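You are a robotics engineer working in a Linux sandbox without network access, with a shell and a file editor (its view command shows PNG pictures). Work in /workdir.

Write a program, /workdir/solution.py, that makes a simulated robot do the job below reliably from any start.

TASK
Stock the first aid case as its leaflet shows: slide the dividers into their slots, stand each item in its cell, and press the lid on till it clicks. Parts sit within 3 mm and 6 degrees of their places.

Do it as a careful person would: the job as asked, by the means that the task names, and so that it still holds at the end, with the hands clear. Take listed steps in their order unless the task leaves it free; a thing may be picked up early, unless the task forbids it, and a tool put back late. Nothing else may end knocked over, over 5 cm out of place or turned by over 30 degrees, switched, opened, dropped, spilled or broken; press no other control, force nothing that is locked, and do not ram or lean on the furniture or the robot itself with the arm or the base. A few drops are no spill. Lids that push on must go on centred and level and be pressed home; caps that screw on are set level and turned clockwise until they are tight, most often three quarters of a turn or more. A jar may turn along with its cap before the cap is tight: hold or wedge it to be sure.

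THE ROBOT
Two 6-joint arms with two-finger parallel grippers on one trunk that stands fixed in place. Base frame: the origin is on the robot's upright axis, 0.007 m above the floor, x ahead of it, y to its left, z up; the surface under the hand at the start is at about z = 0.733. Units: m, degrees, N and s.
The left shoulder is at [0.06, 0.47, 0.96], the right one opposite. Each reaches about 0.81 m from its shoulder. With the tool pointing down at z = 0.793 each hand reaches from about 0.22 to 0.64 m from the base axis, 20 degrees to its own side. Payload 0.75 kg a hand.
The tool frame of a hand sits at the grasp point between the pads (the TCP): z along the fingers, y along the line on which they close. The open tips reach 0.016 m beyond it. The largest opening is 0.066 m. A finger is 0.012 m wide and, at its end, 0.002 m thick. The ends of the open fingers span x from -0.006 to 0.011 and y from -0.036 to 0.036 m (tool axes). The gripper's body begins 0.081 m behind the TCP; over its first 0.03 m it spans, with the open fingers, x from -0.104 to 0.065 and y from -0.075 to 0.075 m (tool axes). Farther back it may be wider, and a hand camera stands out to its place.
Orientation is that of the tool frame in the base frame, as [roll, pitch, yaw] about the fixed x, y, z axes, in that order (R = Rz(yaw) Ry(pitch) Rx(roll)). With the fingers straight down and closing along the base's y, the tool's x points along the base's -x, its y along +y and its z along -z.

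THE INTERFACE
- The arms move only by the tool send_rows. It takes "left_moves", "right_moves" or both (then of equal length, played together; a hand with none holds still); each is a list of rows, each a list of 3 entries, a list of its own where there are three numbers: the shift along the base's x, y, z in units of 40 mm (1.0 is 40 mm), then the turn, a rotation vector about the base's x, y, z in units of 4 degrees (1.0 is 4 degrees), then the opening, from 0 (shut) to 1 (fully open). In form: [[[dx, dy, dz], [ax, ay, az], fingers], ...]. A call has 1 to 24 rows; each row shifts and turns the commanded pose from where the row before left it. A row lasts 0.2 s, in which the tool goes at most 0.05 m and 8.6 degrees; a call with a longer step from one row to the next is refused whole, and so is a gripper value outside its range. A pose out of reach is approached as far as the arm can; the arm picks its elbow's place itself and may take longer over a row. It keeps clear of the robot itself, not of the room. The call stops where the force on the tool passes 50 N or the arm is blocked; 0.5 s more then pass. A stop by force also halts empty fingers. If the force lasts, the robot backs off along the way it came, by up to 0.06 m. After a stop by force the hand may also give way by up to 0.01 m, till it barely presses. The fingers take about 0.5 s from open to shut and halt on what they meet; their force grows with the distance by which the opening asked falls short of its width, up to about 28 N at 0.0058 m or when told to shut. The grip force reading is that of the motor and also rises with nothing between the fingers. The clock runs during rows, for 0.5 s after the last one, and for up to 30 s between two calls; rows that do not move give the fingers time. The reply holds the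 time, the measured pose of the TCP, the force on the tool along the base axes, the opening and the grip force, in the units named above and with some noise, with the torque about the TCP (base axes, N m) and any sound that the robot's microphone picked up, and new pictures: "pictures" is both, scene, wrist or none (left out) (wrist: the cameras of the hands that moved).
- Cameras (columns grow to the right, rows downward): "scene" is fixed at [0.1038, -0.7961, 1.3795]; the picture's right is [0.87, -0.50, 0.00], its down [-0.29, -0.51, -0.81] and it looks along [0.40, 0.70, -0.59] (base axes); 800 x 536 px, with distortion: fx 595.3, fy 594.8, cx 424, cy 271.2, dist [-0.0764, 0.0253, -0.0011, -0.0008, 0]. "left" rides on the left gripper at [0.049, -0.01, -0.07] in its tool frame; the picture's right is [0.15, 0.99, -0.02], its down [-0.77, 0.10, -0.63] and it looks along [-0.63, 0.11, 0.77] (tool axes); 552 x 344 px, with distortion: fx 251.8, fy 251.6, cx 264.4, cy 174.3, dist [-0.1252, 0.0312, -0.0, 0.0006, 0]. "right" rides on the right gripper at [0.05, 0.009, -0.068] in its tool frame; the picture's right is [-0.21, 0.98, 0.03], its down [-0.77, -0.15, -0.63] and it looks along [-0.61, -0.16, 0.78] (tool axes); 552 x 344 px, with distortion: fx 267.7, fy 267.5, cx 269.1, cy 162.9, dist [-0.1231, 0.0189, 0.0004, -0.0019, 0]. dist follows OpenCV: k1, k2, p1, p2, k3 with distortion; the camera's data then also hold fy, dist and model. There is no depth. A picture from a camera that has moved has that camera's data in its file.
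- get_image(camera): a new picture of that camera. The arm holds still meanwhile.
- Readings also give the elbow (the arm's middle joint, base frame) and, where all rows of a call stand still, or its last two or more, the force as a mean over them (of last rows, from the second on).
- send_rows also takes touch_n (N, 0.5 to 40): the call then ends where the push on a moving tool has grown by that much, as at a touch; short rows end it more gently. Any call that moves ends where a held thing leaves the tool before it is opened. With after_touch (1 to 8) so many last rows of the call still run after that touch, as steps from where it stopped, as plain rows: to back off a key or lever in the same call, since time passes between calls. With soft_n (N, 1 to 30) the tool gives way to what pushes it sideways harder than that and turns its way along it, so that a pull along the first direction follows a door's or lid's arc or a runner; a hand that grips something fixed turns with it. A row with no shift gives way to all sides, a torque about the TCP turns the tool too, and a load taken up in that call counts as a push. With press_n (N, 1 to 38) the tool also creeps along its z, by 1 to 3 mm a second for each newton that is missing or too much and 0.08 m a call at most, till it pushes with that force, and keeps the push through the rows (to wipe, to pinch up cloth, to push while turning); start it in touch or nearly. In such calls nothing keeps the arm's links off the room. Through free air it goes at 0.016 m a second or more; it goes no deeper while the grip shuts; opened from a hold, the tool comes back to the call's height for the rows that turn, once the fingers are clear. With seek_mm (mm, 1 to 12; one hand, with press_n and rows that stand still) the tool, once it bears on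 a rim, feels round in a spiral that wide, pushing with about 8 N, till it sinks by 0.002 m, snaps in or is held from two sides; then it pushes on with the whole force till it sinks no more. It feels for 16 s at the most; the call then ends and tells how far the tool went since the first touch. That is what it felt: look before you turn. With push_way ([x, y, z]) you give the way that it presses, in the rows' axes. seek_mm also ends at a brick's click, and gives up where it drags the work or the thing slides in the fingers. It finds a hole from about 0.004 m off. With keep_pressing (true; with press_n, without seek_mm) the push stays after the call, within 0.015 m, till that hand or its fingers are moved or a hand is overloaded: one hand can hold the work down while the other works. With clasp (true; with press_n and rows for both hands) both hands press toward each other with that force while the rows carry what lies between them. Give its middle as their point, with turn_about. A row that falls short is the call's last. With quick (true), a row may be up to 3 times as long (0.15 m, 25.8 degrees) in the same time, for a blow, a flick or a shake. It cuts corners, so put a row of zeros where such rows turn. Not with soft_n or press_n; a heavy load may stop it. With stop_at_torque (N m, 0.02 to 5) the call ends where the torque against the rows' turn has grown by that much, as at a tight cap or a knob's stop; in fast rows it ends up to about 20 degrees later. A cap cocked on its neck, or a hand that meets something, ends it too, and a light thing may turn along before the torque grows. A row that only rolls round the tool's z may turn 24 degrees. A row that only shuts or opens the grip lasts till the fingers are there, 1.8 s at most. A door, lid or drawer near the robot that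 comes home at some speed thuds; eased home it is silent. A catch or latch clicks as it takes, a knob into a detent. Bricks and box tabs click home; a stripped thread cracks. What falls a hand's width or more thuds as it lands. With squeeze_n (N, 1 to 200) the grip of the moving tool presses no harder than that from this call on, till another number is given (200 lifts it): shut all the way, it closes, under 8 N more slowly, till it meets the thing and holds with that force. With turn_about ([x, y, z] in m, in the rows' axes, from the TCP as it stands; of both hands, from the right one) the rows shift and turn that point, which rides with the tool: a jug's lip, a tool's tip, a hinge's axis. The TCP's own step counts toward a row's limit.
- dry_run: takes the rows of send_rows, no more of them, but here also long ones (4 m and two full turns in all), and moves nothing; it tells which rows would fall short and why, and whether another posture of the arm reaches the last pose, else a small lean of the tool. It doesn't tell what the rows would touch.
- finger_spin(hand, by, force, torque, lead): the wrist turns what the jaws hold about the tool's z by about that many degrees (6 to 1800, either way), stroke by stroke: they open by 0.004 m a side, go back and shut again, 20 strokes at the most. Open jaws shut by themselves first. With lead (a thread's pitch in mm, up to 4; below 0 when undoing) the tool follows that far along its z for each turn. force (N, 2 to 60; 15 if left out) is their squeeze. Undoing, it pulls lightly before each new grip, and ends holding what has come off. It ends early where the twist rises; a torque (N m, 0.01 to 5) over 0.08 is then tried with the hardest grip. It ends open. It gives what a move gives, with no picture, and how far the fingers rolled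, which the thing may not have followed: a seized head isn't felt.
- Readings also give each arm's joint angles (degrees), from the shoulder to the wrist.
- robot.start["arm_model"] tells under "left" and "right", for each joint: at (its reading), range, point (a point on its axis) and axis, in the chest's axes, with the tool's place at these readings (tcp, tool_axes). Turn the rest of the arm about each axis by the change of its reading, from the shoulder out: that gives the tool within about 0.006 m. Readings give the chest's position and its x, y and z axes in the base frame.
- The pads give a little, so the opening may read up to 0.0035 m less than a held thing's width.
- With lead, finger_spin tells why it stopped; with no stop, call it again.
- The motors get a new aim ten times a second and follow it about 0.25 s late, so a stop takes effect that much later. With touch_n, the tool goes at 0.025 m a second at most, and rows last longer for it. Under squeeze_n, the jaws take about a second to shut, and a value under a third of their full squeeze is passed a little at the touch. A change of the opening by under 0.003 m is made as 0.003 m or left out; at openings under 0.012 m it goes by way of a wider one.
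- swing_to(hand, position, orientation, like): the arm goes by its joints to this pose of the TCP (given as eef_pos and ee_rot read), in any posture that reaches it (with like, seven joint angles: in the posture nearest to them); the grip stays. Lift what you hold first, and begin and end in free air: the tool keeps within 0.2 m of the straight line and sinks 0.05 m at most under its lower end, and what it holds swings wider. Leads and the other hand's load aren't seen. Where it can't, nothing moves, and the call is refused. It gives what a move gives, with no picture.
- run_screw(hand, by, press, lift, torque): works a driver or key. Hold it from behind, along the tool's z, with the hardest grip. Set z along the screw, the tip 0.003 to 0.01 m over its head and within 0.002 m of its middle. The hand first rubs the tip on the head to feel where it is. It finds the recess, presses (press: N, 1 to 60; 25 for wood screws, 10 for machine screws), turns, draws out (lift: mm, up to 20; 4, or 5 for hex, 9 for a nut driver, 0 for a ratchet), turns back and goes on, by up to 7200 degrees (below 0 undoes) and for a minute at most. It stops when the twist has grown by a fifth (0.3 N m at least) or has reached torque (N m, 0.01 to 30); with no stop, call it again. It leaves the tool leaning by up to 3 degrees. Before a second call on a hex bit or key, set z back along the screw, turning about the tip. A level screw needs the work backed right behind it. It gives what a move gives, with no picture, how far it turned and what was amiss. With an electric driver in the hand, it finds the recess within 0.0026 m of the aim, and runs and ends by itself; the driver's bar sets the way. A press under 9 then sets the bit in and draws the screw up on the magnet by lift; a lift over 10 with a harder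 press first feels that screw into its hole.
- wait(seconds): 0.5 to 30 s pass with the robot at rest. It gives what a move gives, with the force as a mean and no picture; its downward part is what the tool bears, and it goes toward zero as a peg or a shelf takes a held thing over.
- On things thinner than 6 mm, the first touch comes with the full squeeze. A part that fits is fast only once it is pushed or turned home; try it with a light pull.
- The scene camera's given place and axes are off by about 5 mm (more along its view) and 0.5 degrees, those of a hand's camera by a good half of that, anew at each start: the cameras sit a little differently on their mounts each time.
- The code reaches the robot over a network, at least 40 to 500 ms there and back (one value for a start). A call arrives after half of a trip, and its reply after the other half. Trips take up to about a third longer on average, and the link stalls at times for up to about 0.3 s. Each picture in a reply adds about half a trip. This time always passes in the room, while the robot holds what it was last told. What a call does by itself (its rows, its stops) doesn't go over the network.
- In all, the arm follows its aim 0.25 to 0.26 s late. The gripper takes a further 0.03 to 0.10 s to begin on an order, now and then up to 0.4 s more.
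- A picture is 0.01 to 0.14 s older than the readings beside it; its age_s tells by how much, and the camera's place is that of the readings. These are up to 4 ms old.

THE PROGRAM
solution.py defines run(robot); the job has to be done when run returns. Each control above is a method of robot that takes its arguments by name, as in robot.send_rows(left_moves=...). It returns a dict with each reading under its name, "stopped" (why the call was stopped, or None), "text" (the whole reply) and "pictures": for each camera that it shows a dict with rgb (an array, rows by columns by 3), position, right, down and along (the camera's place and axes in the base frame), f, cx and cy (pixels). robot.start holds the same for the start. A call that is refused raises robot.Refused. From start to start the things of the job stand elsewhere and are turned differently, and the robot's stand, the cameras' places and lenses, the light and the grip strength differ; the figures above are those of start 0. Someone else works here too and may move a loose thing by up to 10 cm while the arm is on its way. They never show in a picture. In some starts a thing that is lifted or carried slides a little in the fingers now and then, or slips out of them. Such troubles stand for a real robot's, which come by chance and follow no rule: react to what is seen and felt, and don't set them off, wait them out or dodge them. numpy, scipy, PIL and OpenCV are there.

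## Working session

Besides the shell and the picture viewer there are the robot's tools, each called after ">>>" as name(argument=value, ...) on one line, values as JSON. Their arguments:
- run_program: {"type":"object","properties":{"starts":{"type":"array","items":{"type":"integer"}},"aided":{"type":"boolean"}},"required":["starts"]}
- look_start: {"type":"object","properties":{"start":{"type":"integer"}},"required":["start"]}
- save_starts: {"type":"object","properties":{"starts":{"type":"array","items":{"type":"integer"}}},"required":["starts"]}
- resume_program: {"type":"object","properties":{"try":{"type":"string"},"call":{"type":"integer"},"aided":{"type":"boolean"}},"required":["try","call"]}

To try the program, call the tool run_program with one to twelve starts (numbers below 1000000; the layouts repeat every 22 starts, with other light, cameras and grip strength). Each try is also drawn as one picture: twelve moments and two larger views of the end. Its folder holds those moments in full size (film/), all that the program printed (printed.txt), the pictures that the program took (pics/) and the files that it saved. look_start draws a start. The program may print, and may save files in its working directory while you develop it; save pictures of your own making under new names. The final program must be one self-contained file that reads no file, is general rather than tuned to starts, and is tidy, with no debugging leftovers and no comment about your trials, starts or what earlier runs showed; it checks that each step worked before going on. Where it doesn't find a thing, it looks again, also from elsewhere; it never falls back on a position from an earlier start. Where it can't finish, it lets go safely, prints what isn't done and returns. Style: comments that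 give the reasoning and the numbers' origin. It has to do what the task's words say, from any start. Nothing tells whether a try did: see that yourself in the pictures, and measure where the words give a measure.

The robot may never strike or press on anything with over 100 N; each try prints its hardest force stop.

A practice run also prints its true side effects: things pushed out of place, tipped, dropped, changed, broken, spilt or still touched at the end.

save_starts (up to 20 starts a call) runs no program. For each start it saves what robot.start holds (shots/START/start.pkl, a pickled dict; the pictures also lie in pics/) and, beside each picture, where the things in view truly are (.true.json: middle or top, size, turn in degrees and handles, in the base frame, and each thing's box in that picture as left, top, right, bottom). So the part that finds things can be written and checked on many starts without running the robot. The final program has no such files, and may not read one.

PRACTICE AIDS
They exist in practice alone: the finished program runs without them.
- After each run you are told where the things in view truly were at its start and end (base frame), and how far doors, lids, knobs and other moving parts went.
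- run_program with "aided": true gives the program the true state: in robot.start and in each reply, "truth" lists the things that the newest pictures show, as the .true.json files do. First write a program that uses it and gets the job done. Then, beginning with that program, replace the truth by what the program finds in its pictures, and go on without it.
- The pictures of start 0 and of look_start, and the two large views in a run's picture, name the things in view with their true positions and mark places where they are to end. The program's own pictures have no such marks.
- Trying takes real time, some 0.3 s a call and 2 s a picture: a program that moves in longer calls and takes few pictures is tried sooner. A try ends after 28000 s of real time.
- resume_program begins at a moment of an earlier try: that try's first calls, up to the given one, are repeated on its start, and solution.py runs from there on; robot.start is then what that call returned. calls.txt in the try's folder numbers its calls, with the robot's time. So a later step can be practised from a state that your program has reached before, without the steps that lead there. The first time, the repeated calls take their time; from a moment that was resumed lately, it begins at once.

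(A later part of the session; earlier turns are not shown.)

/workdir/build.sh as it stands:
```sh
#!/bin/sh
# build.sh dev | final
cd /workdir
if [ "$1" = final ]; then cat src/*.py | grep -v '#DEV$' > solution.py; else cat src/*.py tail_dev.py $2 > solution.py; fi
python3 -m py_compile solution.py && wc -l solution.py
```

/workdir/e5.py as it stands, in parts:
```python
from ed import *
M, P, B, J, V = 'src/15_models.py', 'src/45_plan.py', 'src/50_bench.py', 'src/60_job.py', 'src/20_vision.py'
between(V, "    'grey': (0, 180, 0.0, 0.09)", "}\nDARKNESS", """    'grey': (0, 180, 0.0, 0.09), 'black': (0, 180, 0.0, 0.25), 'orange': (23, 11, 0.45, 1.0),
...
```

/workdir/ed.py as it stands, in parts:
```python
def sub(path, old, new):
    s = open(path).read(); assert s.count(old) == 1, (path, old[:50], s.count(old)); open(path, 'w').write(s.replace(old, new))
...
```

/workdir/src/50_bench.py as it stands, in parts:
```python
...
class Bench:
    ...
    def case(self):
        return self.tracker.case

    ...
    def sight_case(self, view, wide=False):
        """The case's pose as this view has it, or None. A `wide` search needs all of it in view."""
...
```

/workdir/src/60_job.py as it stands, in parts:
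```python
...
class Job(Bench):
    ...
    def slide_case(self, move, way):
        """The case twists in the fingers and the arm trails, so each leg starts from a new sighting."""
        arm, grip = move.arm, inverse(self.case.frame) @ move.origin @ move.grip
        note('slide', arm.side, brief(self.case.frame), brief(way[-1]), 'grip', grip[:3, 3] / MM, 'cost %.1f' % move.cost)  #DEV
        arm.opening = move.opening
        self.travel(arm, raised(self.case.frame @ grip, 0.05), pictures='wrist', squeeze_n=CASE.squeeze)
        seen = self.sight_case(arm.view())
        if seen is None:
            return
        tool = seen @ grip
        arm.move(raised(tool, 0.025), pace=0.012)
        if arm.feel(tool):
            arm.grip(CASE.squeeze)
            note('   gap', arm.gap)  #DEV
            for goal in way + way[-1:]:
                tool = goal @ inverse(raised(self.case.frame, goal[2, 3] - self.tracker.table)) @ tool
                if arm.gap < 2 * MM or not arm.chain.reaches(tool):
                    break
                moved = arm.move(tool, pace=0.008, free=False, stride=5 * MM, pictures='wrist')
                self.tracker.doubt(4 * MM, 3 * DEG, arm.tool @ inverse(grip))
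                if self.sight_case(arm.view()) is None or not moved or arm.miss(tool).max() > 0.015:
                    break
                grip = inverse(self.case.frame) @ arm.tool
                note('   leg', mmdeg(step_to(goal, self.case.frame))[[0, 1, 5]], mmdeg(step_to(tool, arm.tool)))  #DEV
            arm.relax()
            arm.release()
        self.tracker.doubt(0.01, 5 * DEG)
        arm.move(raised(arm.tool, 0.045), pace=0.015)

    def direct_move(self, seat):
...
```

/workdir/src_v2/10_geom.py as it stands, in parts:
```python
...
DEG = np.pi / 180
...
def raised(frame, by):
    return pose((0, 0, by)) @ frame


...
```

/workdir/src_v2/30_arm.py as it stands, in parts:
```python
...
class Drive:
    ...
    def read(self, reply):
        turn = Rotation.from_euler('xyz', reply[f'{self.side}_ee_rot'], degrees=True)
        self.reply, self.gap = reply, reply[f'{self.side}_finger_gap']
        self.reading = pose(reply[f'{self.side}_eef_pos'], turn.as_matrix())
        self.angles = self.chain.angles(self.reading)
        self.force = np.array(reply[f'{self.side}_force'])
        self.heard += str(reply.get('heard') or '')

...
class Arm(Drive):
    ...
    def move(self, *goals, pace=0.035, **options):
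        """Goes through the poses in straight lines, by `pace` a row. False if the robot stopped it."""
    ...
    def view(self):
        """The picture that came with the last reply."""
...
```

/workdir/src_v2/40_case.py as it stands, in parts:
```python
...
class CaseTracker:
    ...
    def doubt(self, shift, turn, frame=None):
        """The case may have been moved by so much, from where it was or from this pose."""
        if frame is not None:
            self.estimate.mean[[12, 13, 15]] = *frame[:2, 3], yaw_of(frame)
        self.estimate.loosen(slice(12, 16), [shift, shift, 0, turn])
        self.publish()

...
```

```bash
cd /workdir && cat src/30_arm.py
```

```text
# ----------------------------------------------------------------------------
# The arms
# ----------------------------------------------------------------------------

# The ranges in the robot's arm model, a little less for the lead against friction; neither the elbow
# nor the wrist gets straight. Plans keep a reserve for corrections; the elbow's is 15 mm of reach.
JOINT_LIMITS = np.array([[-122, 122], [-60, 80.5], [10, 165], [-154, 154], [7, 123], [-169, 169]]) * DEG
RESERVE = np.array([2, 2.5, 17, 4, 4, 5]) * DEG
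SOFTNESS = np.array([0.15, 0.2, 0.17, 0.3, 0.3, 0]) * DEG     # by how much a joint gives at least for each N m
EASY_LEVER = 0.51       # up to this the shoulder's motor bears the lid with ease


class Chain:
    """An arm's six joints, with all angles zero when it points straight up."""

    def __init__(self, start, side):
        model = start['arm_model'][side]
        shoulder, elbow, wrist = np.array(model['point'])[[1, 3, 5]]
        self.lengths = np.linalg.norm(np.diff([shoulder, elbow, wrist, model['tcp']], axis=0), axis=1)
        self.shoulder = shoulder + start['chest position']

    def forward(self, angles):
        """The tool's pose at these joint angles, and its Jacobian."""
        upper, fore, hand = self.lengths
        tool, points, axes = pose(self.shoulder), [], []
        for angle, axis, length in zip(angles, (2, 1, 1, 2, 1, 2), (0, upper, fore, 0, hand, 0)):
            points.append(tool[:3, 3])
            axes.append(tool[:3, axis])
            tool = tool @ pose(turn=np.eye(3)[axis] * angle) @ pose((0, 0, length))
        return tool, np.c_[np.cross(axes, tool[:3, 3] - points), axes].T

    def wrist(self, tools):
        """The wrist's centre, from the shoulder."""
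        return tools[..., :3, 3] - self.lengths[2] * tools[..., :3, 2] - self.shoulder

    def lever(self, tools):
        """How far out from the shoulder the hand's weight hangs."""
        return np.linalg.norm(tools[..., :2, :] @ [0, 0, -0.15, 1] - self.shoulder[:2], axis=-1)

    def angles(self, tools):
        """The joint angles, elbow up, for one pose of the tool or many."""
        upper, fore, _ = self.lengths
        x, y, z = np.moveaxis(self.wrist(tools), -1, 0)
        bend = np.arccos(np.clip((x * x + y * y + z * z - upper ** 2 - fore ** 2) / (2 * upper * fore), -1, 1))
        swing = np.arctan2(y, x)
        lift = np.arctan2(np.hypot(x, y), z) - np.arctan2(fore * np.sin(bend), upper + fore * np.cos(bend))
        forearm = Rotation.from_euler('ZY', np.stack([swing, lift + bend], -1).reshape(-1, 2))
        rest = forearm.inv().as_matrix().reshape(tools[..., :3, :3].shape) @ tools[..., :3, :3]
        return np.stack([swing, lift, bend, np.arctan2(rest[..., 1, 2], rest[..., 0, 2]),
                         np.arccos(np.clip(rest[..., 2, 2], -1, 1)),
                         np.arctan2(rest[..., 2, 1], -rest[..., 2, 0])], -1)

    def slack(self, tools):
        """The angle that the most strained joint has to spare beyond its reserve."""
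        angles = self.angles(tools)
        return (np.minimum(angles - JOINT_LIMITS[:, 0], JOINT_LIMITS[:, 1] - angles) - RESERVE).min(-1)

    def reaches(self, tool):
        angles = self.angles(tool)
        return np.all(angles == np.clip(angles, *JOINT_LIMITS.T))

    def within_reach(self, tool):
        """The pose drawn level toward the shoulder as far as the arm's length asks."""
        wrist = self.wrist(tool)
        reach = np.sqrt((self.lengths[:2].sum() * np.cos(JOINT_LIMITS[2, 0] / 2)) ** 2 - wrist[2] ** 2)
        return pose(wrist * [1, 1, 0] * min(0, reach / np.hypot(*wrist[:2]) - 1)) @ tool

    def line(self, origin, goal, pace):
        """Poses that take the tool along a straight line, eased at both ends.

        It turns as the joints would take it, so that none of them runs into its stop, and it never sinks fast.
        """
        first, last = self.angles(origin), self.angles(goal)
        way = goal[:3, 3] - origin[:3, 3]
        steps = int(np.ceil(max(1, np.linalg.norm(way) / pace, -way[2] / 0.016, np.abs(last - first).max() / (8 * DEG),
                                np.linalg.norm(step_to(origin, goal)[3:]) / (200 * DEG * pace))))
        return [self.within_reach(pose(origin[:3, 3] + share * way,
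                                       self.forward(first + share * (last - first))[0][:3, :3]))
                for share in np.cumsum([0.5] + [1] * (steps - 1) + [0.5]) / steps]


class Drive:
    """Sends an arm along poses, leading each joint by what friction and weight hold it back.

    That lag is learned from every free move, as the sum of: the offset between the robot's
    commanded pose and the one kept here (6), a dead band in each joint (6), a dead band that
    grows with the joint's load (6), a sag that does so (6), and what a held weight (1) adds to these.
    """

    def __init__(self, robot, side):
        self.robot, self.side, self.chain = robot, side, Chain(robot.start, side)
        self.heard = ''
        self.read(robot.start)
        self.command, self.opening, self.way = self.reading, OPEN, np.zeros(6)
        self.lag = Estimate(
            np.r_[0, 0, -4 * MM, DEG * np.array([0, .7, 0, .12, .35, .22, .12, .1, .15,
                                                 0, .6, .4, 0, 0, 0, 0, 1.8, 1.6, 0, 0, 0]), 0],
            np.r_[[3 * MM] * 3, DEG * np.repeat([.5, .08, .3, .4], [3, 6, 6, 6]), 0])

    def read(self, reply):
        turn = Rotation.from_euler('xyz', reply[f'{self.side}_ee_rot'], degrees=True)
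        self.reply, self.gap = reply, reply[f'{self.side}_finger_gap']
        self.reading = pose(reply[f'{self.side}_eef_pos'], turn.as_matrix())
        self.angles = self.chain.angles(self.reading)
        self.force = np.array(reply[f'{self.side}_force'])
        self.heard += str(reply.get('heard') or '')

    def lead(self, angles):
        """The command that brings the arm to these angles, and how it changes with the lag's numbers."""
        tool, jacobian = self.chain.forward(angles)
        lever = jacobian.T @ np.r_[UP, np.cross(-0.15 * tool[:3, 2], UP)]    # of the hand's weight
        laden = (lever + 0.27 * self.way * np.abs(lever)) * 0.45 * DEG       # for each newton
        joints = np.c_[np.diag(self.way), np.diag(self.way * np.abs(lever)), np.diag(lever), laden]
        shift, turn, lags = np.split(self.lag.mean, [3, 6])
        return (pose(shift) @ self.chain.forward(angles + joints @ lags)[0] @ pose(turn=turn),
                np.c_[linalg.block_diag(np.eye(3), tool[:3, :3]), jacobian @ joints])

    def play(self, path, free=True, stride=0.048, **options):
        """Runs through these joint angles, by `stride` a row at most. False if it doesn't get through.

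        A move that isn't `free` may meet something, so nothing is learned from it.
        """
        before = angles = self.angles
        steps = []
        for wanted in np.clip(np.reshape(path, (-1, 6)), *JOINT_LIMITS.T):
            self.way = np.clip(self.way + (wanted - angles) / (0.03 * DEG), -1, 1)
            angles = wanted
            command = self.lead(wanted)[0]
            step, self.command = step_to(self.command, command), command
            parts = 1 + int(max(np.linalg.norm(step[:3]) / stride, np.linalg.norm(step[3:]) / (8.3 * DEG)))
            steps += [step / parts] * parts
        # A last row at rest lets the arm arrive before the picture is taken.
        rows = [[(step[:3] / 0.04).tolist(), (step[3:] / (4 * DEG)).tolist(), self.opening / OPEN]
                for step in steps + [np.zeros(6)]]
        pictures = options.pop('pictures', 'none')
        while rows:
            batch, rows = rows[:24], rows[24:]
            try:
                self.read(self.robot.send_rows(**{f'{self.side}_moves': batch}, **options,
                                               pictures='none' if rows else pictures))
            except self.robot.Refused as refusal:
                raise Stuck(f'the robot refused a move ({refusal})') from None
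            if self.reply['stopped'] or 'out of reach' in self.reply['text']:
                note('SHORT', self.angles / DEG, self.reply['text'].partition('out of reach')[2][35:110])  #DEV
                self.rebase()
                return False
        if free:
            self.learn(moved=((self.angles - before) * self.way > 0.06 * DEG)
                       | (np.abs(self.angles - before) > 3 * DEG))
        return True

    def learn(self, moved):
        """Each call ends some 0.6 mm and 0.2 degrees off; a joint that stuck tells little."""
        command, terms = self.lead(self.angles)
        sticking = self.chain.forward(self.angles)[1] * np.where(moved, 0.1, [.15, .8, .4, .2, .2, .2]) * DEG
        noise = np.diag(spread(0.6 * MM, 0.2 * DEG) ** 2) + sticking @ sticking.T
        miss = step_to(command, self.command)
        self.lag.loosen(slice(0, 6), spread(0.1 * MM, 0.02 * DEG))
        if self.lag.surprise(terms, miss, noise) > 9: note('LAG %.0f' % self.lag.surprise(terms, miss, noise), mmdeg(miss), self.angles / DEG)  #DEV
        if self.lag.surprise(terms, miss, noise) > 12:      # not friction: the commanded pose has jumped
            self.lag.loosen(slice(0, 6), spread(3 * MM, 0.7 * DEG))
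        else:
            self.lag.update(terms, miss, noise)

    def bear(self, weight):
        """Expects a load of very roughly so many newtons from now on."""
        self.lag.covariance[-1] = self.lag.covariance[:, -1] = 0
        self.lag.mean[-1], self.lag.covariance[-1, -1] = weight, weight ** 2

    def rebase(self):
        """After a stop the robot's commanded pose is the measured one."""
        self.command = self.reading
        self.lag.loosen(slice(0, 6), spread(5 * MM, 1 * DEG))


class Arm(Drive):
    """An arm in true poses: its joints' zeros and its camera's mount are found from the pictures."""

    def __init__(self, robot, side):
        super().__init__(robot, side)
        self.sign = 1 if side == 'left' else -1
        self.zeros, self.white, self.mount = np.zeros(6), np.ones(3), None
        self.held = None                        # the part in the fingers, in the tool's frame
        self.tried = []                         # poses in which it has tried to hold the present part
        self.ajar, self.clamp = OPEN, 0.0       # the fingers' gap before the last grip, and after it
        if robot.start['t'] > .5: return  #DEV
        self.view()

    def true_pose(self, angles):
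        return self.chain.forward(angles + self.zeros)[0]

    @property
    def tool(self):
        return self.true_pose(self.angles)

    @property
    def home(self):
        """High and aside; what the hand holds stays upright."""
        return hand_pose((0.30, self.sign * 0.48, 1.05), 0, lean_of(self.tool) if self.held else -22 * DEG)

    def move(self, *goals, pace=0.035, **options):
        """Goes through the poses in straight lines, by `pace` a row. False if the robot stopped it."""
        legs = [self.chain.line(*ends, pace) for ends in zip((self.tool, *goals), goals)]
        moved = self.play(self.chain.angles(np.concatenate(legs)) - self.zeros, **options)
        if self.held and not moved:
            self.grip(self.held.squeeze)
        if self.held and self.gap < 0.5 * self.clamp:
            name, self.held = self.held.name, None
            self.bear(0)
            raise Mishap(f'the {name} has slipped from the fingers')
        return moved

    def cross(self, *goals, **options):
        """A move through free air, where only a stalled shoulder should stop the arm."""
        if not self.move(*goals, **options):
            self.draw_in()
            raise Mishap(f'the {self.side} arm was stopped on its way')

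    def miss(self, goal):
        """How far the fingers' ends are from where the pose has them: across, and upward."""
        x, y, z = carry(self.tool, TIP) - carry(goal, TIP)
        return np.array([np.hypot(x, y), z])

    def feel(self, goal, pace=0.008, **options):
        """A move that may meet something; the soft arm then stays behind, and the answer is False."""
        moved = self.move(goal, pace=pace, free=False, **options)
        note('      feel', mmdeg(step_to(goal, self.tool)))  #DEV
        return moved and np.all(self.miss(goal) < 6 * MM)

    def settle(self, goal, across, upward=3 * MM, free=True):
        """Where the arm has stopped too far off it takes new run-ups, since friction holds the joints."""
        for _ in range(4):
            if np.all(np.abs(self.miss(goal)) < (across, upward)) or not self.chain.reaches(goal):
                break
            self.move(raised(goal, 8 * MM), goal, pace=0.008, free=free)
            note('      settle', mmdeg(step_to(goal, self.tool)))  #DEV

    def centre(self, goal, within):
        """Brings the fingers to rest on both sides of the pose, so that they won't push what they close on.

        The command jitters by half a mm from call to call, but friction holds a relaxed arm still.
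        """
        for leeway in np.linspace(1, 2, 7):
            self.relax()
            note('      centre', mmdeg(step_to(goal, self.tool)), '%.1f' % (carry(inverse(goal) @ self.tool, TIP)[1] / MM))  #DEV
            if abs(carry(inverse(goal) @ self.tool, TIP)[1]) < leeway * within:
                break
            self.move(raised(goal, 8 * MM), goal, pace=0.008)

    def draw_in(self):
        """Far out, a heavy load can stall the shoulder. So the arm folds slowly, if need be wrist first."""
        for _ in range(5):
            before = self.angles
            if self.chain.lever(self.tool) < EASY_LEVER:
                return
            self.play(before + np.array([0, -7, 7, 0, 0, 0]) * DEG, free=False, stride=5 * MM)
            note('   draw in', self.angles / DEG, self.force, '%.3f' % self.chain.lever(self.tool))  #DEV
            if self.angles[1] > before[1] - 3 * DEG:
                self.play(self.angles + np.array([0, 0, -4, 0, 12, 0]) * DEG, free=False, stride=5 * MM)

    def press(self, forces, until):
        """Pushes straight down with each of these forces in turn, till the condition holds."""
        angles, borne = self.angles.copy(), np.zeros(3)
        for force in forces:
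            angles += SOFTNESS * (self.chain.forward(self.angles)[1][:3].T @ (borne - force * UP))
            if until() or not self.play(angles, free=False, stride=4 * MM):
                break
            borne = self.force * [0.6, 0.6, 1]      # sideways, much of the reading is friction
            note('   press', force, self.force, self.tool[:3, 3] / MM)  #DEV
        self.relax()

    def relax(self):
        """Takes off the push, so that the arm doesn't spring on when it lets go."""
        self.way = np.zeros(6)
        self.play(self.angles, free=False, stride=0.01)

    def grip(self, squeeze):
        """Under a light squeeze the fingers creep, so this waits till they stand."""
        self.ajar, self.opening, before = self.opening or self.ajar, 0.0, np.inf
        while before - self.gap > 1.5 * MM:
            before = self.gap
            self.play([], free=False, squeeze_n=squeeze)

    def release(self):
        """Opens as far as before the grip."""
        if self.held: note('   weight %.2f' % self.lag.mean[-1])  #DEV
        self.held, self.opening = None, self.opening or self.ajar
        self.bear(0)
        self.play([], free=False)

    @property
    def clicked(self):
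        return 'snap' in self.heard or 'click' in self.heard

    def skin(self, *gaps, load=True):
        """Points on the hand, on its fingers at each of these gaps, and on its load."""
        wedge, root = make_fingers(0).solids[2:]
        finger = np.r_[skin_of((wedge,), 3 * MM), skin_of((root,), 7 * MM)]
        points = [(finger + [0, gap / 2, 0]) * [1, side, 1] for gap in gaps for side in (-1, 1)]
        points += [skin_of(HAND, 12 * MM), carry(self.mount, skin_of(CAMERA, 6 * MM))]
        if self.held and load:
            points.append(carry(self.held.frame, skin_of(self.held.solids, 10 * MM)))
        return np.concatenate(points)

    def view(self):
        """The picture that came with the last reply."""
        picture = self.reply['pictures'][self.side]
        if self.mount is None:
            axes = Rotation.from_matrix(np.transpose([picture[axis] for axis in ('right', 'down', 'along')]))
            self.mount = inverse(self.reading) @ pose(picture['position'], axes.as_matrix())
        self.last_view = View(self, picture)
        return self.last_view

    def find_mount(self, views):
        """Corrects the camera's given place, some mm off, by where it sees the open fingers."""
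        for view in views:
            view.refresh(tool=np.eye(4))
        guesses = [views[0].fingers.at(pose((x * MM, 0, z * MM))) for x in (-2, 2) for z in (-3, 3)]
        freedom = np.diag(spread(5 * MM, 0.2 * DEG))
        fit = max((Fit(guess, views, (), freedom, (24, 24, 12, 6, 3, 2)) for guess in guesses),
                  key=lambda fit: fit.support)
        if fit.support > 0.7:
            self.mount = inverse(fit.thing.frame) @ self.mount
        for view in views:
            view.refresh()
        return fit.support > 0.7
```

```bash
cd /workdir && cat ed.py && python3 - <<'EOF'
import re
p='src/60_job.py'
s=open(p).read()
old='''        seen = self.sight_case(arm.view())
        if seen is None:
            return
        tool = seen @ grip
'''
new='''        calibration = copy.deepcopy(self.tracker.estimate)      # views from so near would only spoil it
        seen = self.sight_case(arm.view())
        if seen is None:
            return
        tool = seen @ grip
'''
assert s.count(old)==1
s=s.replace(old,new)
old='''        self.tracker.doubt(0.01, 5 * DEG)
        arm.move(raised(arm.tool, 0.045), pace=0.015)
'''
new='''        self.tracker.estimate = calibration
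        self.tracker.doubt(0.01, 5 * DEG, self.case.frame)
        arm.move(raised(arm.tool, 0.045), pace=0.015)
'''
assert s.count(old)==1
s=s.replace(old,new)
open(p,'w').write(s)
EOF
cat src/10_geom.py | head -120
```

```text
def sub(path, old, new):
    s = open(path).read(); assert s.count(old) == 1, (path, old[:50], s.count(old)); open(path, 'w').write(s.replace(old, new))
def between(path, a, b, new):
    s = open(path).read(); i = s.index(a); j = s.index(b, i + 1) if b else len(s); open(path, 'w').write(s[:i] + new + s[j:])
"""Stocks the first aid case as its leaflet shows: the dividers, then the items, then the lid.

The arms are soft and their readings are some millimetres and degrees off, which is more than the parts
allow. So everything is located by matching its shape to the edges in the hands' pictures, and each fine
move is aimed from a close picture that shows the fingers, the part and its goal together.

1. Views of the case from all round calibrate each arm; then the leaflet is read and the parts are found.
2. The case is slid to where the arms reach all of its cells.
3. Each part is picked up, measured in the fingers, put in, and checked in fresh views. What has been
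   moved or has slipped is searched for, and what sits badly is put in anew.
4. After a last check of all items the lid is pressed on till its click is heard.
"""

import collections
import contextlib
import copy
import functools
import itertools

import cv2
import numpy as np
from scipy import linalg, ndimage
from scipy.sparse import csgraph
from scipy.spatial import ConvexHull
from scipy.spatial.transform import Rotation

MM = 0.001
DEG = np.pi / 180
UP = np.array([0.0, 0.0, 1.0])
OPEN = 66 * MM


class Stuck(Exception):
    """The job can't be finished."""


class Mishap(Stuck):
    """A step went wrong, but may be tried again."""


# ----------------------------------------------------------------------------
# Poses (4 x 4 matrices) and solids
# ----------------------------------------------------------------------------

def pose(place=(0, 0, 0), turn=(0, 0, 0)):
    """The pose with this origin and this rotation (a rotation vector or a matrix)."""
    out = np.eye(4)
    turn = np.asarray(turn, float)
    out[:3, :3] = turn if turn.ndim == 2 else cv2.Rodrigues(turn)[0]
    out[:3, 3] = place
    return out


def upright(x, y, z, yaw=0.0):
    return pose((x, y, z), (0, 0, yaw))


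def inverse(frame):
    return pose(-frame[:3, :3].T @ frame[:3, 3], frame[:3, :3].T)


def carry(frame, points):
    """Points given in a frame, in the coordinates that the frame is given in."""
    return np.asarray(points, float) @ frame[:3, :3].T + frame[:3, 3]


def yaw_of(frame):
    return np.arctan2(frame[1, 0] - frame[0, 1], frame[0, 0] + frame[1, 1])


def tilt_of(frame):
    return np.arccos(np.clip(frame[2, 2], -1, 1))


def wrap(angle, period=2 * np.pi):
    return (angle + period / 2) % period - period / 2


def nudged(frame, step):
    """The frame shifted by step[:3] and turned about its own origin by step[3:]."""
    return pose(frame[:3, 3] + step[:3], pose(turn=step[3:])[:3, :3] @ frame[:3, :3])


def step_to(origin, goal):
    """The step for which nudged(origin, step) is the goal."""
    turn = Rotation.from_matrix(goal[:3, :3] @ origin[:3, :3].T).as_rotvec()
    return np.r_[goal[:3, 3] - origin[:3, 3], turn]


def raised(frame, by):
    return pose((0, 0, by)) @ frame


def unit(vectors):
    return vectors / np.maximum(np.linalg.norm(vectors, axis=-1, keepdims=True), 1e-12)


def spread(shift, turn):
    return np.repeat([shift, turn], 3)


class Estimate:
    """Unknown numbers and how well they are known (a Kalman filter)."""

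    def __init__(self, mean, deviations):
        self.mean, self.covariance = np.array(mean, float), np.diag(np.square(deviations))

    def loosen(self, part, deviations):
        self.covariance[part, part] += np.diag(np.square(deviations))

    def surprise(self, terms, miss, noise):
        """By how many standard deviations a measurement misses what was expected."""
        return np.sqrt(miss @ np.linalg.solve(terms @ self.covariance @ terms.T + noise, miss))

    def update(self, terms, miss, noise):
        gain = np.linalg.solve(terms @ self.covariance @ terms.T + noise, terms @ self.covariance).T
        self.mean += gain @ miss
        kept = np.eye(len(self.mean)) - gain @ terms
        self.covariance = kept @ self.covariance @ kept.T + gain @ noise @ gain.T
```

```bash
cd /workdir && sed -n 120,250p src/10_geom.py; cat src/15_models.py
```

```text
class Solid:
    """A convex piece of one colour: the hull of the corners (given in mm)."""

    def __init__(self, colour, corners):
        self.colour = colour
        self.corners = np.asarray(corners, float) * MM
        self.middle = (self.corners.min(0) + self.corners.max(0)) / 2
        self.radius = np.linalg.norm(self.corners - self.middle, axis=1).max()
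        hull = ConvexHull(self.corners)
        self.planes = np.unique(hull.equations.round(7), axis=0)
        ends, faces = [], []
        for i, (triangle, neighbours) in enumerate(zip(hull.simplices, hull.neighbors)):
            for k, j in enumerate(neighbours):
                if i < j and hull.equations[i, :3] @ hull.equations[j, :3] < 0.9999:
                    ends.append(self.corners[np.delete(triangle, k)])
                    faces.append(hull.equations[[i, j]])
        self.edge_ends, self.edge_faces = np.array(ends), np.array(faces)

    def depth(self, eye, rays):
        """How far each unit ray goes till it meets the solid (inf where it misses)."""
        out = np.full(len(rays), np.inf)
        to_middle = self.middle - eye
        near = np.flatnonzero(to_middle @ to_middle - (rays @ to_middle) ** 2 < self.radius ** 2)
        if len(near):
            slope = rays[near] @ self.planes[:, :3].T + 1e-12
            reach = -(self.planes[:, :3] @ eye + self.planes[:, 3]) / slope
            enter = np.where(slope < 0, reach, 0).max(1)
            leave = np.where(slope > 0, reach, np.inf).min(1)
            out[near] = np.where(enter < leave, enter, np.inf)
        return out

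    def distance(self, points):
        """A lower bound of each point's distance from the solid; below zero inside it."""
        return (points @ self.planes[:, :3].T + self.planes[:, 3]).max(1)


@functools.lru_cache(maxsize=None)
def skin_of(solids, spacing):
    """Points on the solids' surfaces, about so far apart."""
    points = [solid.corners for solid in solids]
    for solid in solids:
        for triangle in solid.corners[ConvexHull(solid.corners).simplices]:
            steps = int(3 * np.ptp(triangle, axis=0).max() / spacing) + 1
            a, b = np.triu_indices(steps + 1)
            points.append(np.c_[a, b - a, steps - b] @ triangle / steps)
    points = np.concatenate(points)
    return points[np.unique(np.round(points / spacing), axis=0, return_index=True)[1]]


def block(colour, xs, ys, zs):
    return Solid(colour, list(itertools.product(xs, ys, zs)))


def bevelled(colour, xs, ys, zs, bevel):
    corners = np.array(list(itertools.product(xs, ys, zs)))
    inward = np.sign(corners.mean(0) - corners) * bevel
    return Solid(colour, np.concatenate([corners + inward * (1 - axis) for axis in np.eye(3)]))


def drum(colour, *rings):
    """A round solid about z through the rings (diameter, height)."""
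    angles = np.arange(32) * np.pi / 16
    return Solid(colour, [(d / 2 * np.cos(a), d / 2 * np.sin(a), z) for d, z in rings for a in angles])


def span(size):
    return -size / 2, size / 2


class Thing:
    """Solids that move as one, and where they are believed to be."""

    def __init__(self, name, solids, frame=None):
        self.name, self.solids, self.frame = name, tuple(solids), frame
        self.corners = np.concatenate([solid.corners for solid in solids])
        self.edge_ends = np.concatenate([solid.edge_ends for solid in solids])
        self.edge_faces = np.concatenate([solid.edge_faces for solid in solids])
        self.size = np.ptp(self.corners, axis=0)
        self.colour = solids[0].colour
        self.sign = self        # the shape by which it is spotted from above

    def at(self, frame):
        twin = copy.copy(self)
        twin.frame = frame
        return twin

    @property
    def place(self):
        return self.frame[:3, 3]

    @property
    def middle(self):
        return carry(self.frame, self.corners.min(0) + self.size / 2)

    @property
    def inner_points(self):
        """Points spread through the parts that have the thing's main colour."""
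        points = self.corners.min(0) + self.size * np.random.default_rng(0).random((1500, 3))
        inside = [solid.distance(points) < 0 for solid in self.solids if solid.colour == self.colour]
        return carry(self.frame, points[np.any(inside, 0)])

    def outline(self, eye):
        """The ends of the edges that can show from the eye: silhouettes and creases."""
        normals = self.edge_faces[..., :3]
        facing = normals @ carry(inverse(self.frame), eye) + self.edge_faces[..., 3] > 0
        sharp = np.sum(normals[:, 0] * normals[:, 1], 1) < 0.6
        return carry(self.frame, self.edge_ends[(facing[:, 0] != facing[:, 1]) | (facing[:, 0] & sharp)])

    def distance(self, points):
        local = carry(inverse(self.frame), points)
        return np.min([solid.distance(local) for solid in self.solids], axis=0)


def cast(things, eye, rays):
    """How far each ray goes till it meets one of the things, and the colour there ('' for none)."""
    depths, colours = np.full(len(rays), np.inf), np.full(len(rays), '', 'U8')
    for thing in things:
        local_eye, local_rays = carry(inverse(thing.frame), eye), rays @ thing.frame[:3, :3]
        for solid in thing.solids:
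            depth = solid.depth(local_eye, local_rays)
            nearer = depth < depths
            depths[nearer], colours[nearer] = depth[nearer], solid.colour
    return depths, colours


# ----------------------------------------------------------------------------
# The hand and the kit. Sizes are in mm, as measured on them with the hands' cameras.
# Each part's origin is in the middle of its foot.
# ----------------------------------------------------------------------------

DOWN = np.diag([-1.0, 1.0, -1.0])       # fingers down, the hand's camera toward the robot
TIP = np.array([3.5, 0, 16]) * MM       # the middle of the fingers' ends, in the tool's frame
# The gripper's rail, motor and spare bracket, each with some 4 mm added for safety.
HAND = (block('hidden', span(76), span(158), (-115, -77)), block('hidden', span(68), span(76), (-230, -115)),
        block('hidden', (-108, -34), span(52), (-144, -86)))
CAMERA = (block('hidden', span(28), span(26), (-24, 2)),)      # in its own frame
DECK = Thing('deck', [block('hidden', (0, 180), span(1400), (0, 835))], np.eye(4))      # that the arms stand on


def hand_pose(place, heading, lean=0.0, sideways=0.0):
    """The tool pointing down, its tip swung by `lean` toward `heading`; it closes across that."""
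    turn = pose(turn=(0, 0, heading)) @ pose(turn=(sideways, 0, 0)) @ pose(turn=(0, -lean, 0))
    return pose(place, turn[:3, :3] @ DOWN)


def lean_of(tools):
    return np.arctan2(-tools[..., 2, 0], -tools[..., 2, 2])


@functools.lru_cache(maxsize=None)
def make_fingers(gap):
    """In the tool's frame. The fingers are wedges, and only their tips close on each other."""
    wedge = [(x, y, 16) for x in (-1.3, 8.4) for y in (0, 2.2)]
    wedge += [(x, y, -40) for x in (-21.1, 19.9) for y in (5.4, 25.8)]
    root = [(x, y, -40) for x in (-21.1, 21) for y in (5.4, 26)]
    root += [(x, y, z) for x in (-27, 29) for y in (6, 29) for z in (-47, -81)]
    return Thing('fingers', [Solid(colour, [(x, side * (gap / 2 + y), z) for x, y, z in corners])
                             for side in (-1, 1) for colour, corners in (('finger', wedge), ('hidden', root))])


PLAY = 11 * MM      # by which the fingers are wider apart than what they go round


class Part(Thing):
    """A thing to be handled, with all poses of the tool (`grips`, in its frame) that can hold it.

    A hold is the place that the fingers' ends pass by `depth`, the hand's heading (degrees), the
    width there, and how much less it is liked than the best. The hand may lean in each, also
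    `sideways`. `turns` are the rotations that leave the part looking the same, and `falls` the
    axes about which it can topple. It is held with `squeeze` newtons at most, and weighs about `weight`.
    """

    def __init__(self, name, solids, holds, sideways=(0,), depth=0, turns=2, falls='', squeeze=200, weight=0.3):
        super().__init__(name, solids)
        self.kind = self.squeezed = self
        self.squeeze, self.weight = squeeze, weight
        self.give = 0.0         # by how much it is narrower in the fingers
        self.turns = np.array([upright(0, 0, 0, 2 * np.pi * k / turns) for k in range(turns)])
        self.rests = [np.eye(4)]
        for axis in falls:
            turn = pose(turn=np.eye(3)['xy'.index(axis)] * 90 * DEG)
            corners = carry(turn, self.corners)
            self.rests.append(pose(-corners.min(0) - np.ptp(corners, axis=0) * [0.5, 0.5, 0]) @ turn)
        ways = np.array([(*place, *rest, lean, side) for place, *rest in holds
                         for lean in range(-140, 141, 5) for side in sideways])
        self.grips = np.array([hand_pose(way[:3] * MM, *way[[3, 6, 7]] * DEG) for way in ways])
        self.grips = self.grips @ pose(depth * MM * UP - TIP)
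        self.widths, self.drawbacks = ways[:, 4] * MM, ways[:, 5]
        # Fingers that lean sideways need more room on their way down.
        self.openings = self.widths + PLAY + 3 * depth * MM * np.abs(ways[:, 7] * DEG)
        self.plain = (ways[:, 5] == 0) & np.isin(ways[:, 6], (0, 15, 25, 35, 40, 45, 50)) & (ways[:, 7] % 10 == 0)

    @property
    def soft(self):
        return self.kind.give > 0

    @property
    def dented(self):
        return self.solids is not self.kind.solids


PITCH, UNITS = 25, 10           # each row of the case is ten units long, with slots between them
ROW = 35.1                      # from the spine's middle to a row's
FLOOR, RIM = 6, 36              # heights in the case
FAR, NEAR = 1, -1               # the rows; the near one lies along the wall with the label


def make_case():
    """x runs to the right and y away from the label; grey ribs with chamfers form the slots."""
    length, width = 249.6, 128.2    # inside
    solids = [block('white', span(length), span(width), (2.6, FLOOR))]
    holds = [((side * 128.3, y, 21), 90, 7, 1.5) for side in (-1, 1) for y in (-45, -25, 25)]       # end walls
    for k in range(UNITS):
        left, right = (k - UNITS / 2) * PITCH + np.array([1.85, PITCH - 1.85])
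        profile = [(x, z) for x in (left, right) for z in (FLOOR, RIM - 3)]
        profile += [(left + 1.6, RIM), (right - 1.6, RIM)]
        for ys in (span(20), (width / 2 - 4.4, width / 2), (-width / 2, 4.4 - width / 2)):
            solids.append(Solid('rib', [(x, y, z) for y in ys for x, z in profile]))
        if k:
            solids.append(block('white', (left - 5.3, left + 1.6), span(12.2), (FLOOR, RIM)))
        holds.append((((left + right) / 2, 0, 18), 0, 20, abs(k - 4.5) / 4))                    # spine
    for side in (-1, 1):
        for out, zs in ((np.array([0, 2.5]), (2.6, RIM)), (np.array([2.5, 7]), (26.6, 27.2))):  # wall, flange
            solids.append(block('white', span(length + 2 * out[1]), side * (width / 2 + out), zs))
            solids.append(block('white', side * (length / 2 + out), span(width + 2 * out[0]), zs))
    return Part('case', solids, holds)


def carton(name, colour, length, height):
    """Held above the case's rim and its own middle, gently enough for card; a thin one also by its faces."""
    holds = [((0, 0, 37), 0, 43.6, 0), ((0, 0, height - 12), 0, 43.6, 0.4)]
    holds += [((0, 0, 49), 90, length, 0.6)] * (length < 20)
    solids = [block(shade, span(length), span(43.6), np.multiply(zs, height))
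              for shade, zs in ((colour, (0.3, 1)), ('label', (0.1, 0.3)), (colour, (0, 0.1)))]
    return Part(name, solids, holds, (-15, -7, 0, 7, 15), falls='xy', squeeze=5)


def round_item(name, colour, width, band, top, *cap, squeeze=7):
    """The label has a white `band` between these heights; `top` gives the body's upper rings."""
    solids = [drum(colour, (width, band[1]), *top), drum('label', (width, band[0]), (width, band[1])),
              drum(colour, (width - 8 * bool(cap), 0), (width - 3 * bool(cap), band[0])), *cap]
    holds = [((0, 0, 37), 0, width, 0), ((0, 0, 43), 0, width, 0.4)]
    return Part(name, solids, holds, turns=24, falls='y', squeeze=squeeze)


def make_bandage():
    """The roll is so soft that even the lightest grip leaves it dented, with an oval top to go by."""
    roll = round_item('elastic bandage', 'beige', 41.6, (20.3, 34.8), [(41.6, 55)], squeeze=1.1)
    ends = drum('beige', (30, 42), (30, 54)).corners / MM
    top = np.r_[ends - (5.3, 0, 0), ends + (5.3, 0, 0)]
    foot = np.r_[top[top[:, 2] < 43], drum('beige', (41.6, 0), (41.6, 10)).corners / MM]
    roll.give, roll.squeezed = 19 * MM, copy.copy(roll)
    Thing.__init__(roll.squeezed, roll.name, [Solid('beige', top), Solid('hidden', foot)])
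    roll.squeezed.turns = DIVIDER.turns
    return roll


def make_tray(xs, ys):
    return Thing('tray', [block('white', xs, ys, (6, 8))])


CASE = make_case()
DIVIDER = Part('divider', [block('orange', span(2.9), span(57), (0, 28.6)),
                           block('orange', span(2.9), span(25.4), (28.6, 43.7))],
               [((0, 0, 30), 90, 2.9, 0), ((0, 0, 36), 90, 2.9, 0.4), ((0, 0, 37), 0, 25.4, 4)],
               falls='y', weight=0.05)
ITEMS = [
    carton('exam glove box', 'purple', 65.6, 62),
    carton('gauze pad box', 'green', 65.6, 58),
    carton('bandage strip box', 'red', 16.7, 66),
    carton('alcohol wipe box', 'yellow', 16.7, 60),
    round_item('burn gel jar', 'pink', 42.3, (6, 14), [(42.3, 40), (41, 42)], drum('pink', (41.8, 42), (41.8, 55.7))),
    round_item('cotton ball jar', 'grey', 42.3, (6, 14), [(42.3, 41), (41, 43)],
               drum('grey', (41.8, 43), (41.8, 55.7))),
    make_bandage(),
    round_item('cold spray can', 'teal', 40, (6.5, 16.8), [(40, 49), (37, 53)], drum('teal', (38, 53), (38, 72.2))),
    round_item('eye wash bottle', 'blue', 39.6, (5.5, 15.6), [(39.6, 45.6), (33.6, 50.2)],
               drum('blue', (25.6, 50.2), (25.6, 67.9))),
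    round_item('iodine bottle', 'brown', 38.6, (6.1, 16.3), [(38.6, 46.8), (34, 52.6)],
               drum('black', (23.7, 52.6), (23.7, 69.9))),
]
LID = Part('lid', [bevelled('green', span(99.6), span(15.5), (75.2, 86.5), 1.7)]
           + [bevelled('green', (side * 39, side * 49.8), span(15.5), (56.7, 78.2), 1.7) for side in (-1, 1)]
           + [block('clear', span(262.7), span(140), (0, 58.4))],
           [((0, 0, 80), 0, 15.5, 0)], range(-30, 31, 10), depth=12, weight=2.5)
LID.sign = Thing('lid', LID.solids[:3])
LID_SEAT = pose((0, 0, 27 * MM))     # on the case's flange
TRAY_FLOOR = 4 * MM
TRAYS = {'left': make_tray(span(284), span(254)), 'right': make_tray(span(290), span(318))}     # roughly

SHEET = pose(turn=(60 * DEG, 0, 0))     # the leaflet leans back; y runs up the sheet
PANEL = SHEET @ pose((134.5 * MM, 64.3 * MM, 0))     # its drawing of the stocked case from above
PANEL_SCALE = 0.464
LEAFLET = Thing('leaflet', [Solid(colour, carry(SHEET, list(itertools.product(*sides)))) for colour, *sides in (
    ('white', span(421.4), (0, 301), (-1, 0)), ('rib', (73.3, 195.8), (31.4, 97.2), (0, 0.1)))])
LEAFLET.sign = Thing('leaflet', [block('white', span(421), (0, 24), (0, 6))])
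# Till they have been seen, things may stand anywhere round the case, and the leaflet behind it.
UNSEEN = Thing('unseen', [block('hidden', span(1400), span(700), (0, 95)),
                          Solid('hidden', [(x, y, z) for x in span(560) for y, z in ((100, 0), (250, 270), (400, 0))])])
# The items' colours in print, over the mean red, green and blue of the whole drawing.
INKS = {'purple': (1.14, 0.99, 1.31), 'green': (0.92, 1.20, 0.96), 'red': (1.26, 0.76, 0.69),
        'yellow': (1.33, 1.25, 0.70), 'pink': (1.36, 1.05, 1.21), 'grey': (0.99, 1.00, 1.04),
        'beige': (0.94, 0.88, 0.78), 'teal': (0.61, 1.09, 1.14), 'blue': (0.62, 0.82, 1.14),
        'brown': (0.77, 0.70, 0.67)}
```

```bash
cd /workdir && python3 - <<'EOF'
from ed import *
sub('src/10_geom.py', '''   moved or has slipped is searched for, and what sits badly is put in anew.
''', '''   moved or has slipped is searched for, and what sits badly is shifted in its cell or put in anew.
''')
EOF
./build.sh dev; cat sm.py
```

```text
2277 solution.py
"""sm.py RUN [-v]: anomalies in tries' logs"""
import sys, re, glob, math, numpy as np
verbose = '-v' in sys.argv
for pat in (a for a in sys.argv[1:] if a != '-v'):
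  for f in sorted(glob.glob(f'/workdir/runs/{pat}*/log.txt'), key=lambda f: int(f.split('start')[1].split('/')[0])):
    print('==', f.split('/')[-2]); what = prev = ''
    for l in open(f):
        w = l.split(); t = re.sub(r'\s+', ' ', l.strip()).replace('[ ', '[')
        if len(w) < 2: continue
        k = w[1]; odd = False
        if k == 'take':
            m = re.match(r'(\d+) take (.*) (left|right) .* cost (\S+) .*axis \[(.*)\]', t)
            what = '%s %s c%s L%.0f' % (m[2][:9], m[3][0], m[4], math.degrees(math.acos(min(1, -float(m[5].split()[2]) / 100))))
        elif k == 'fit' and w[2] in ('before', 'held'): odd = float(w[-3][1:]) < .5; t = ' '.join(w[:3] + w[-3:])
        elif k == 'in' and w[2] == 'hand':
            v = np.abs(np.array(t[t.index('[') + 1:t.index(']')].split(), float)); odd = v[:3].max() > 4 or v[3:].max() > 5; t = t[:t.index(']')]
        elif k == 'shift': v = np.abs(np.array(t[t.index('[') + 1:t.index(']')].split(), float)); odd = v[:2].max() > 7
        elif k == 'corner': odd = float(w[2]) < 3
        elif k == 'half': odd = float(w[2]) < 9
        elif k == 'SEAT':
            v = np.abs(np.array(t[t.index('[') + 1:t.index(']')].split(), float)); odd = np.linalg.norm(v[:3]) > 2.3 and w[2] != prev; prev = w[2] if odd else prev
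        elif k == 'surprise': odd = float(w[2]) > 6; t = ' '.join(w[:3])
        else: odd = k.isupper() and k != 'CHECKPOINT' or k == 'missing' and w[2] != '[]' or 'Error' in l
        if k == 'TEXT' and w[2] in ('taken', 'heard:') and w[-1] != 'thud' or k == 'fit' and w[2] == 'held' and 'elastic' in what and float(w[-3][1:]) > .38: odd = False
        if k == 'FINAL': what = ''
        if odd: print('  %s | %s' % (t[:150], what))
```

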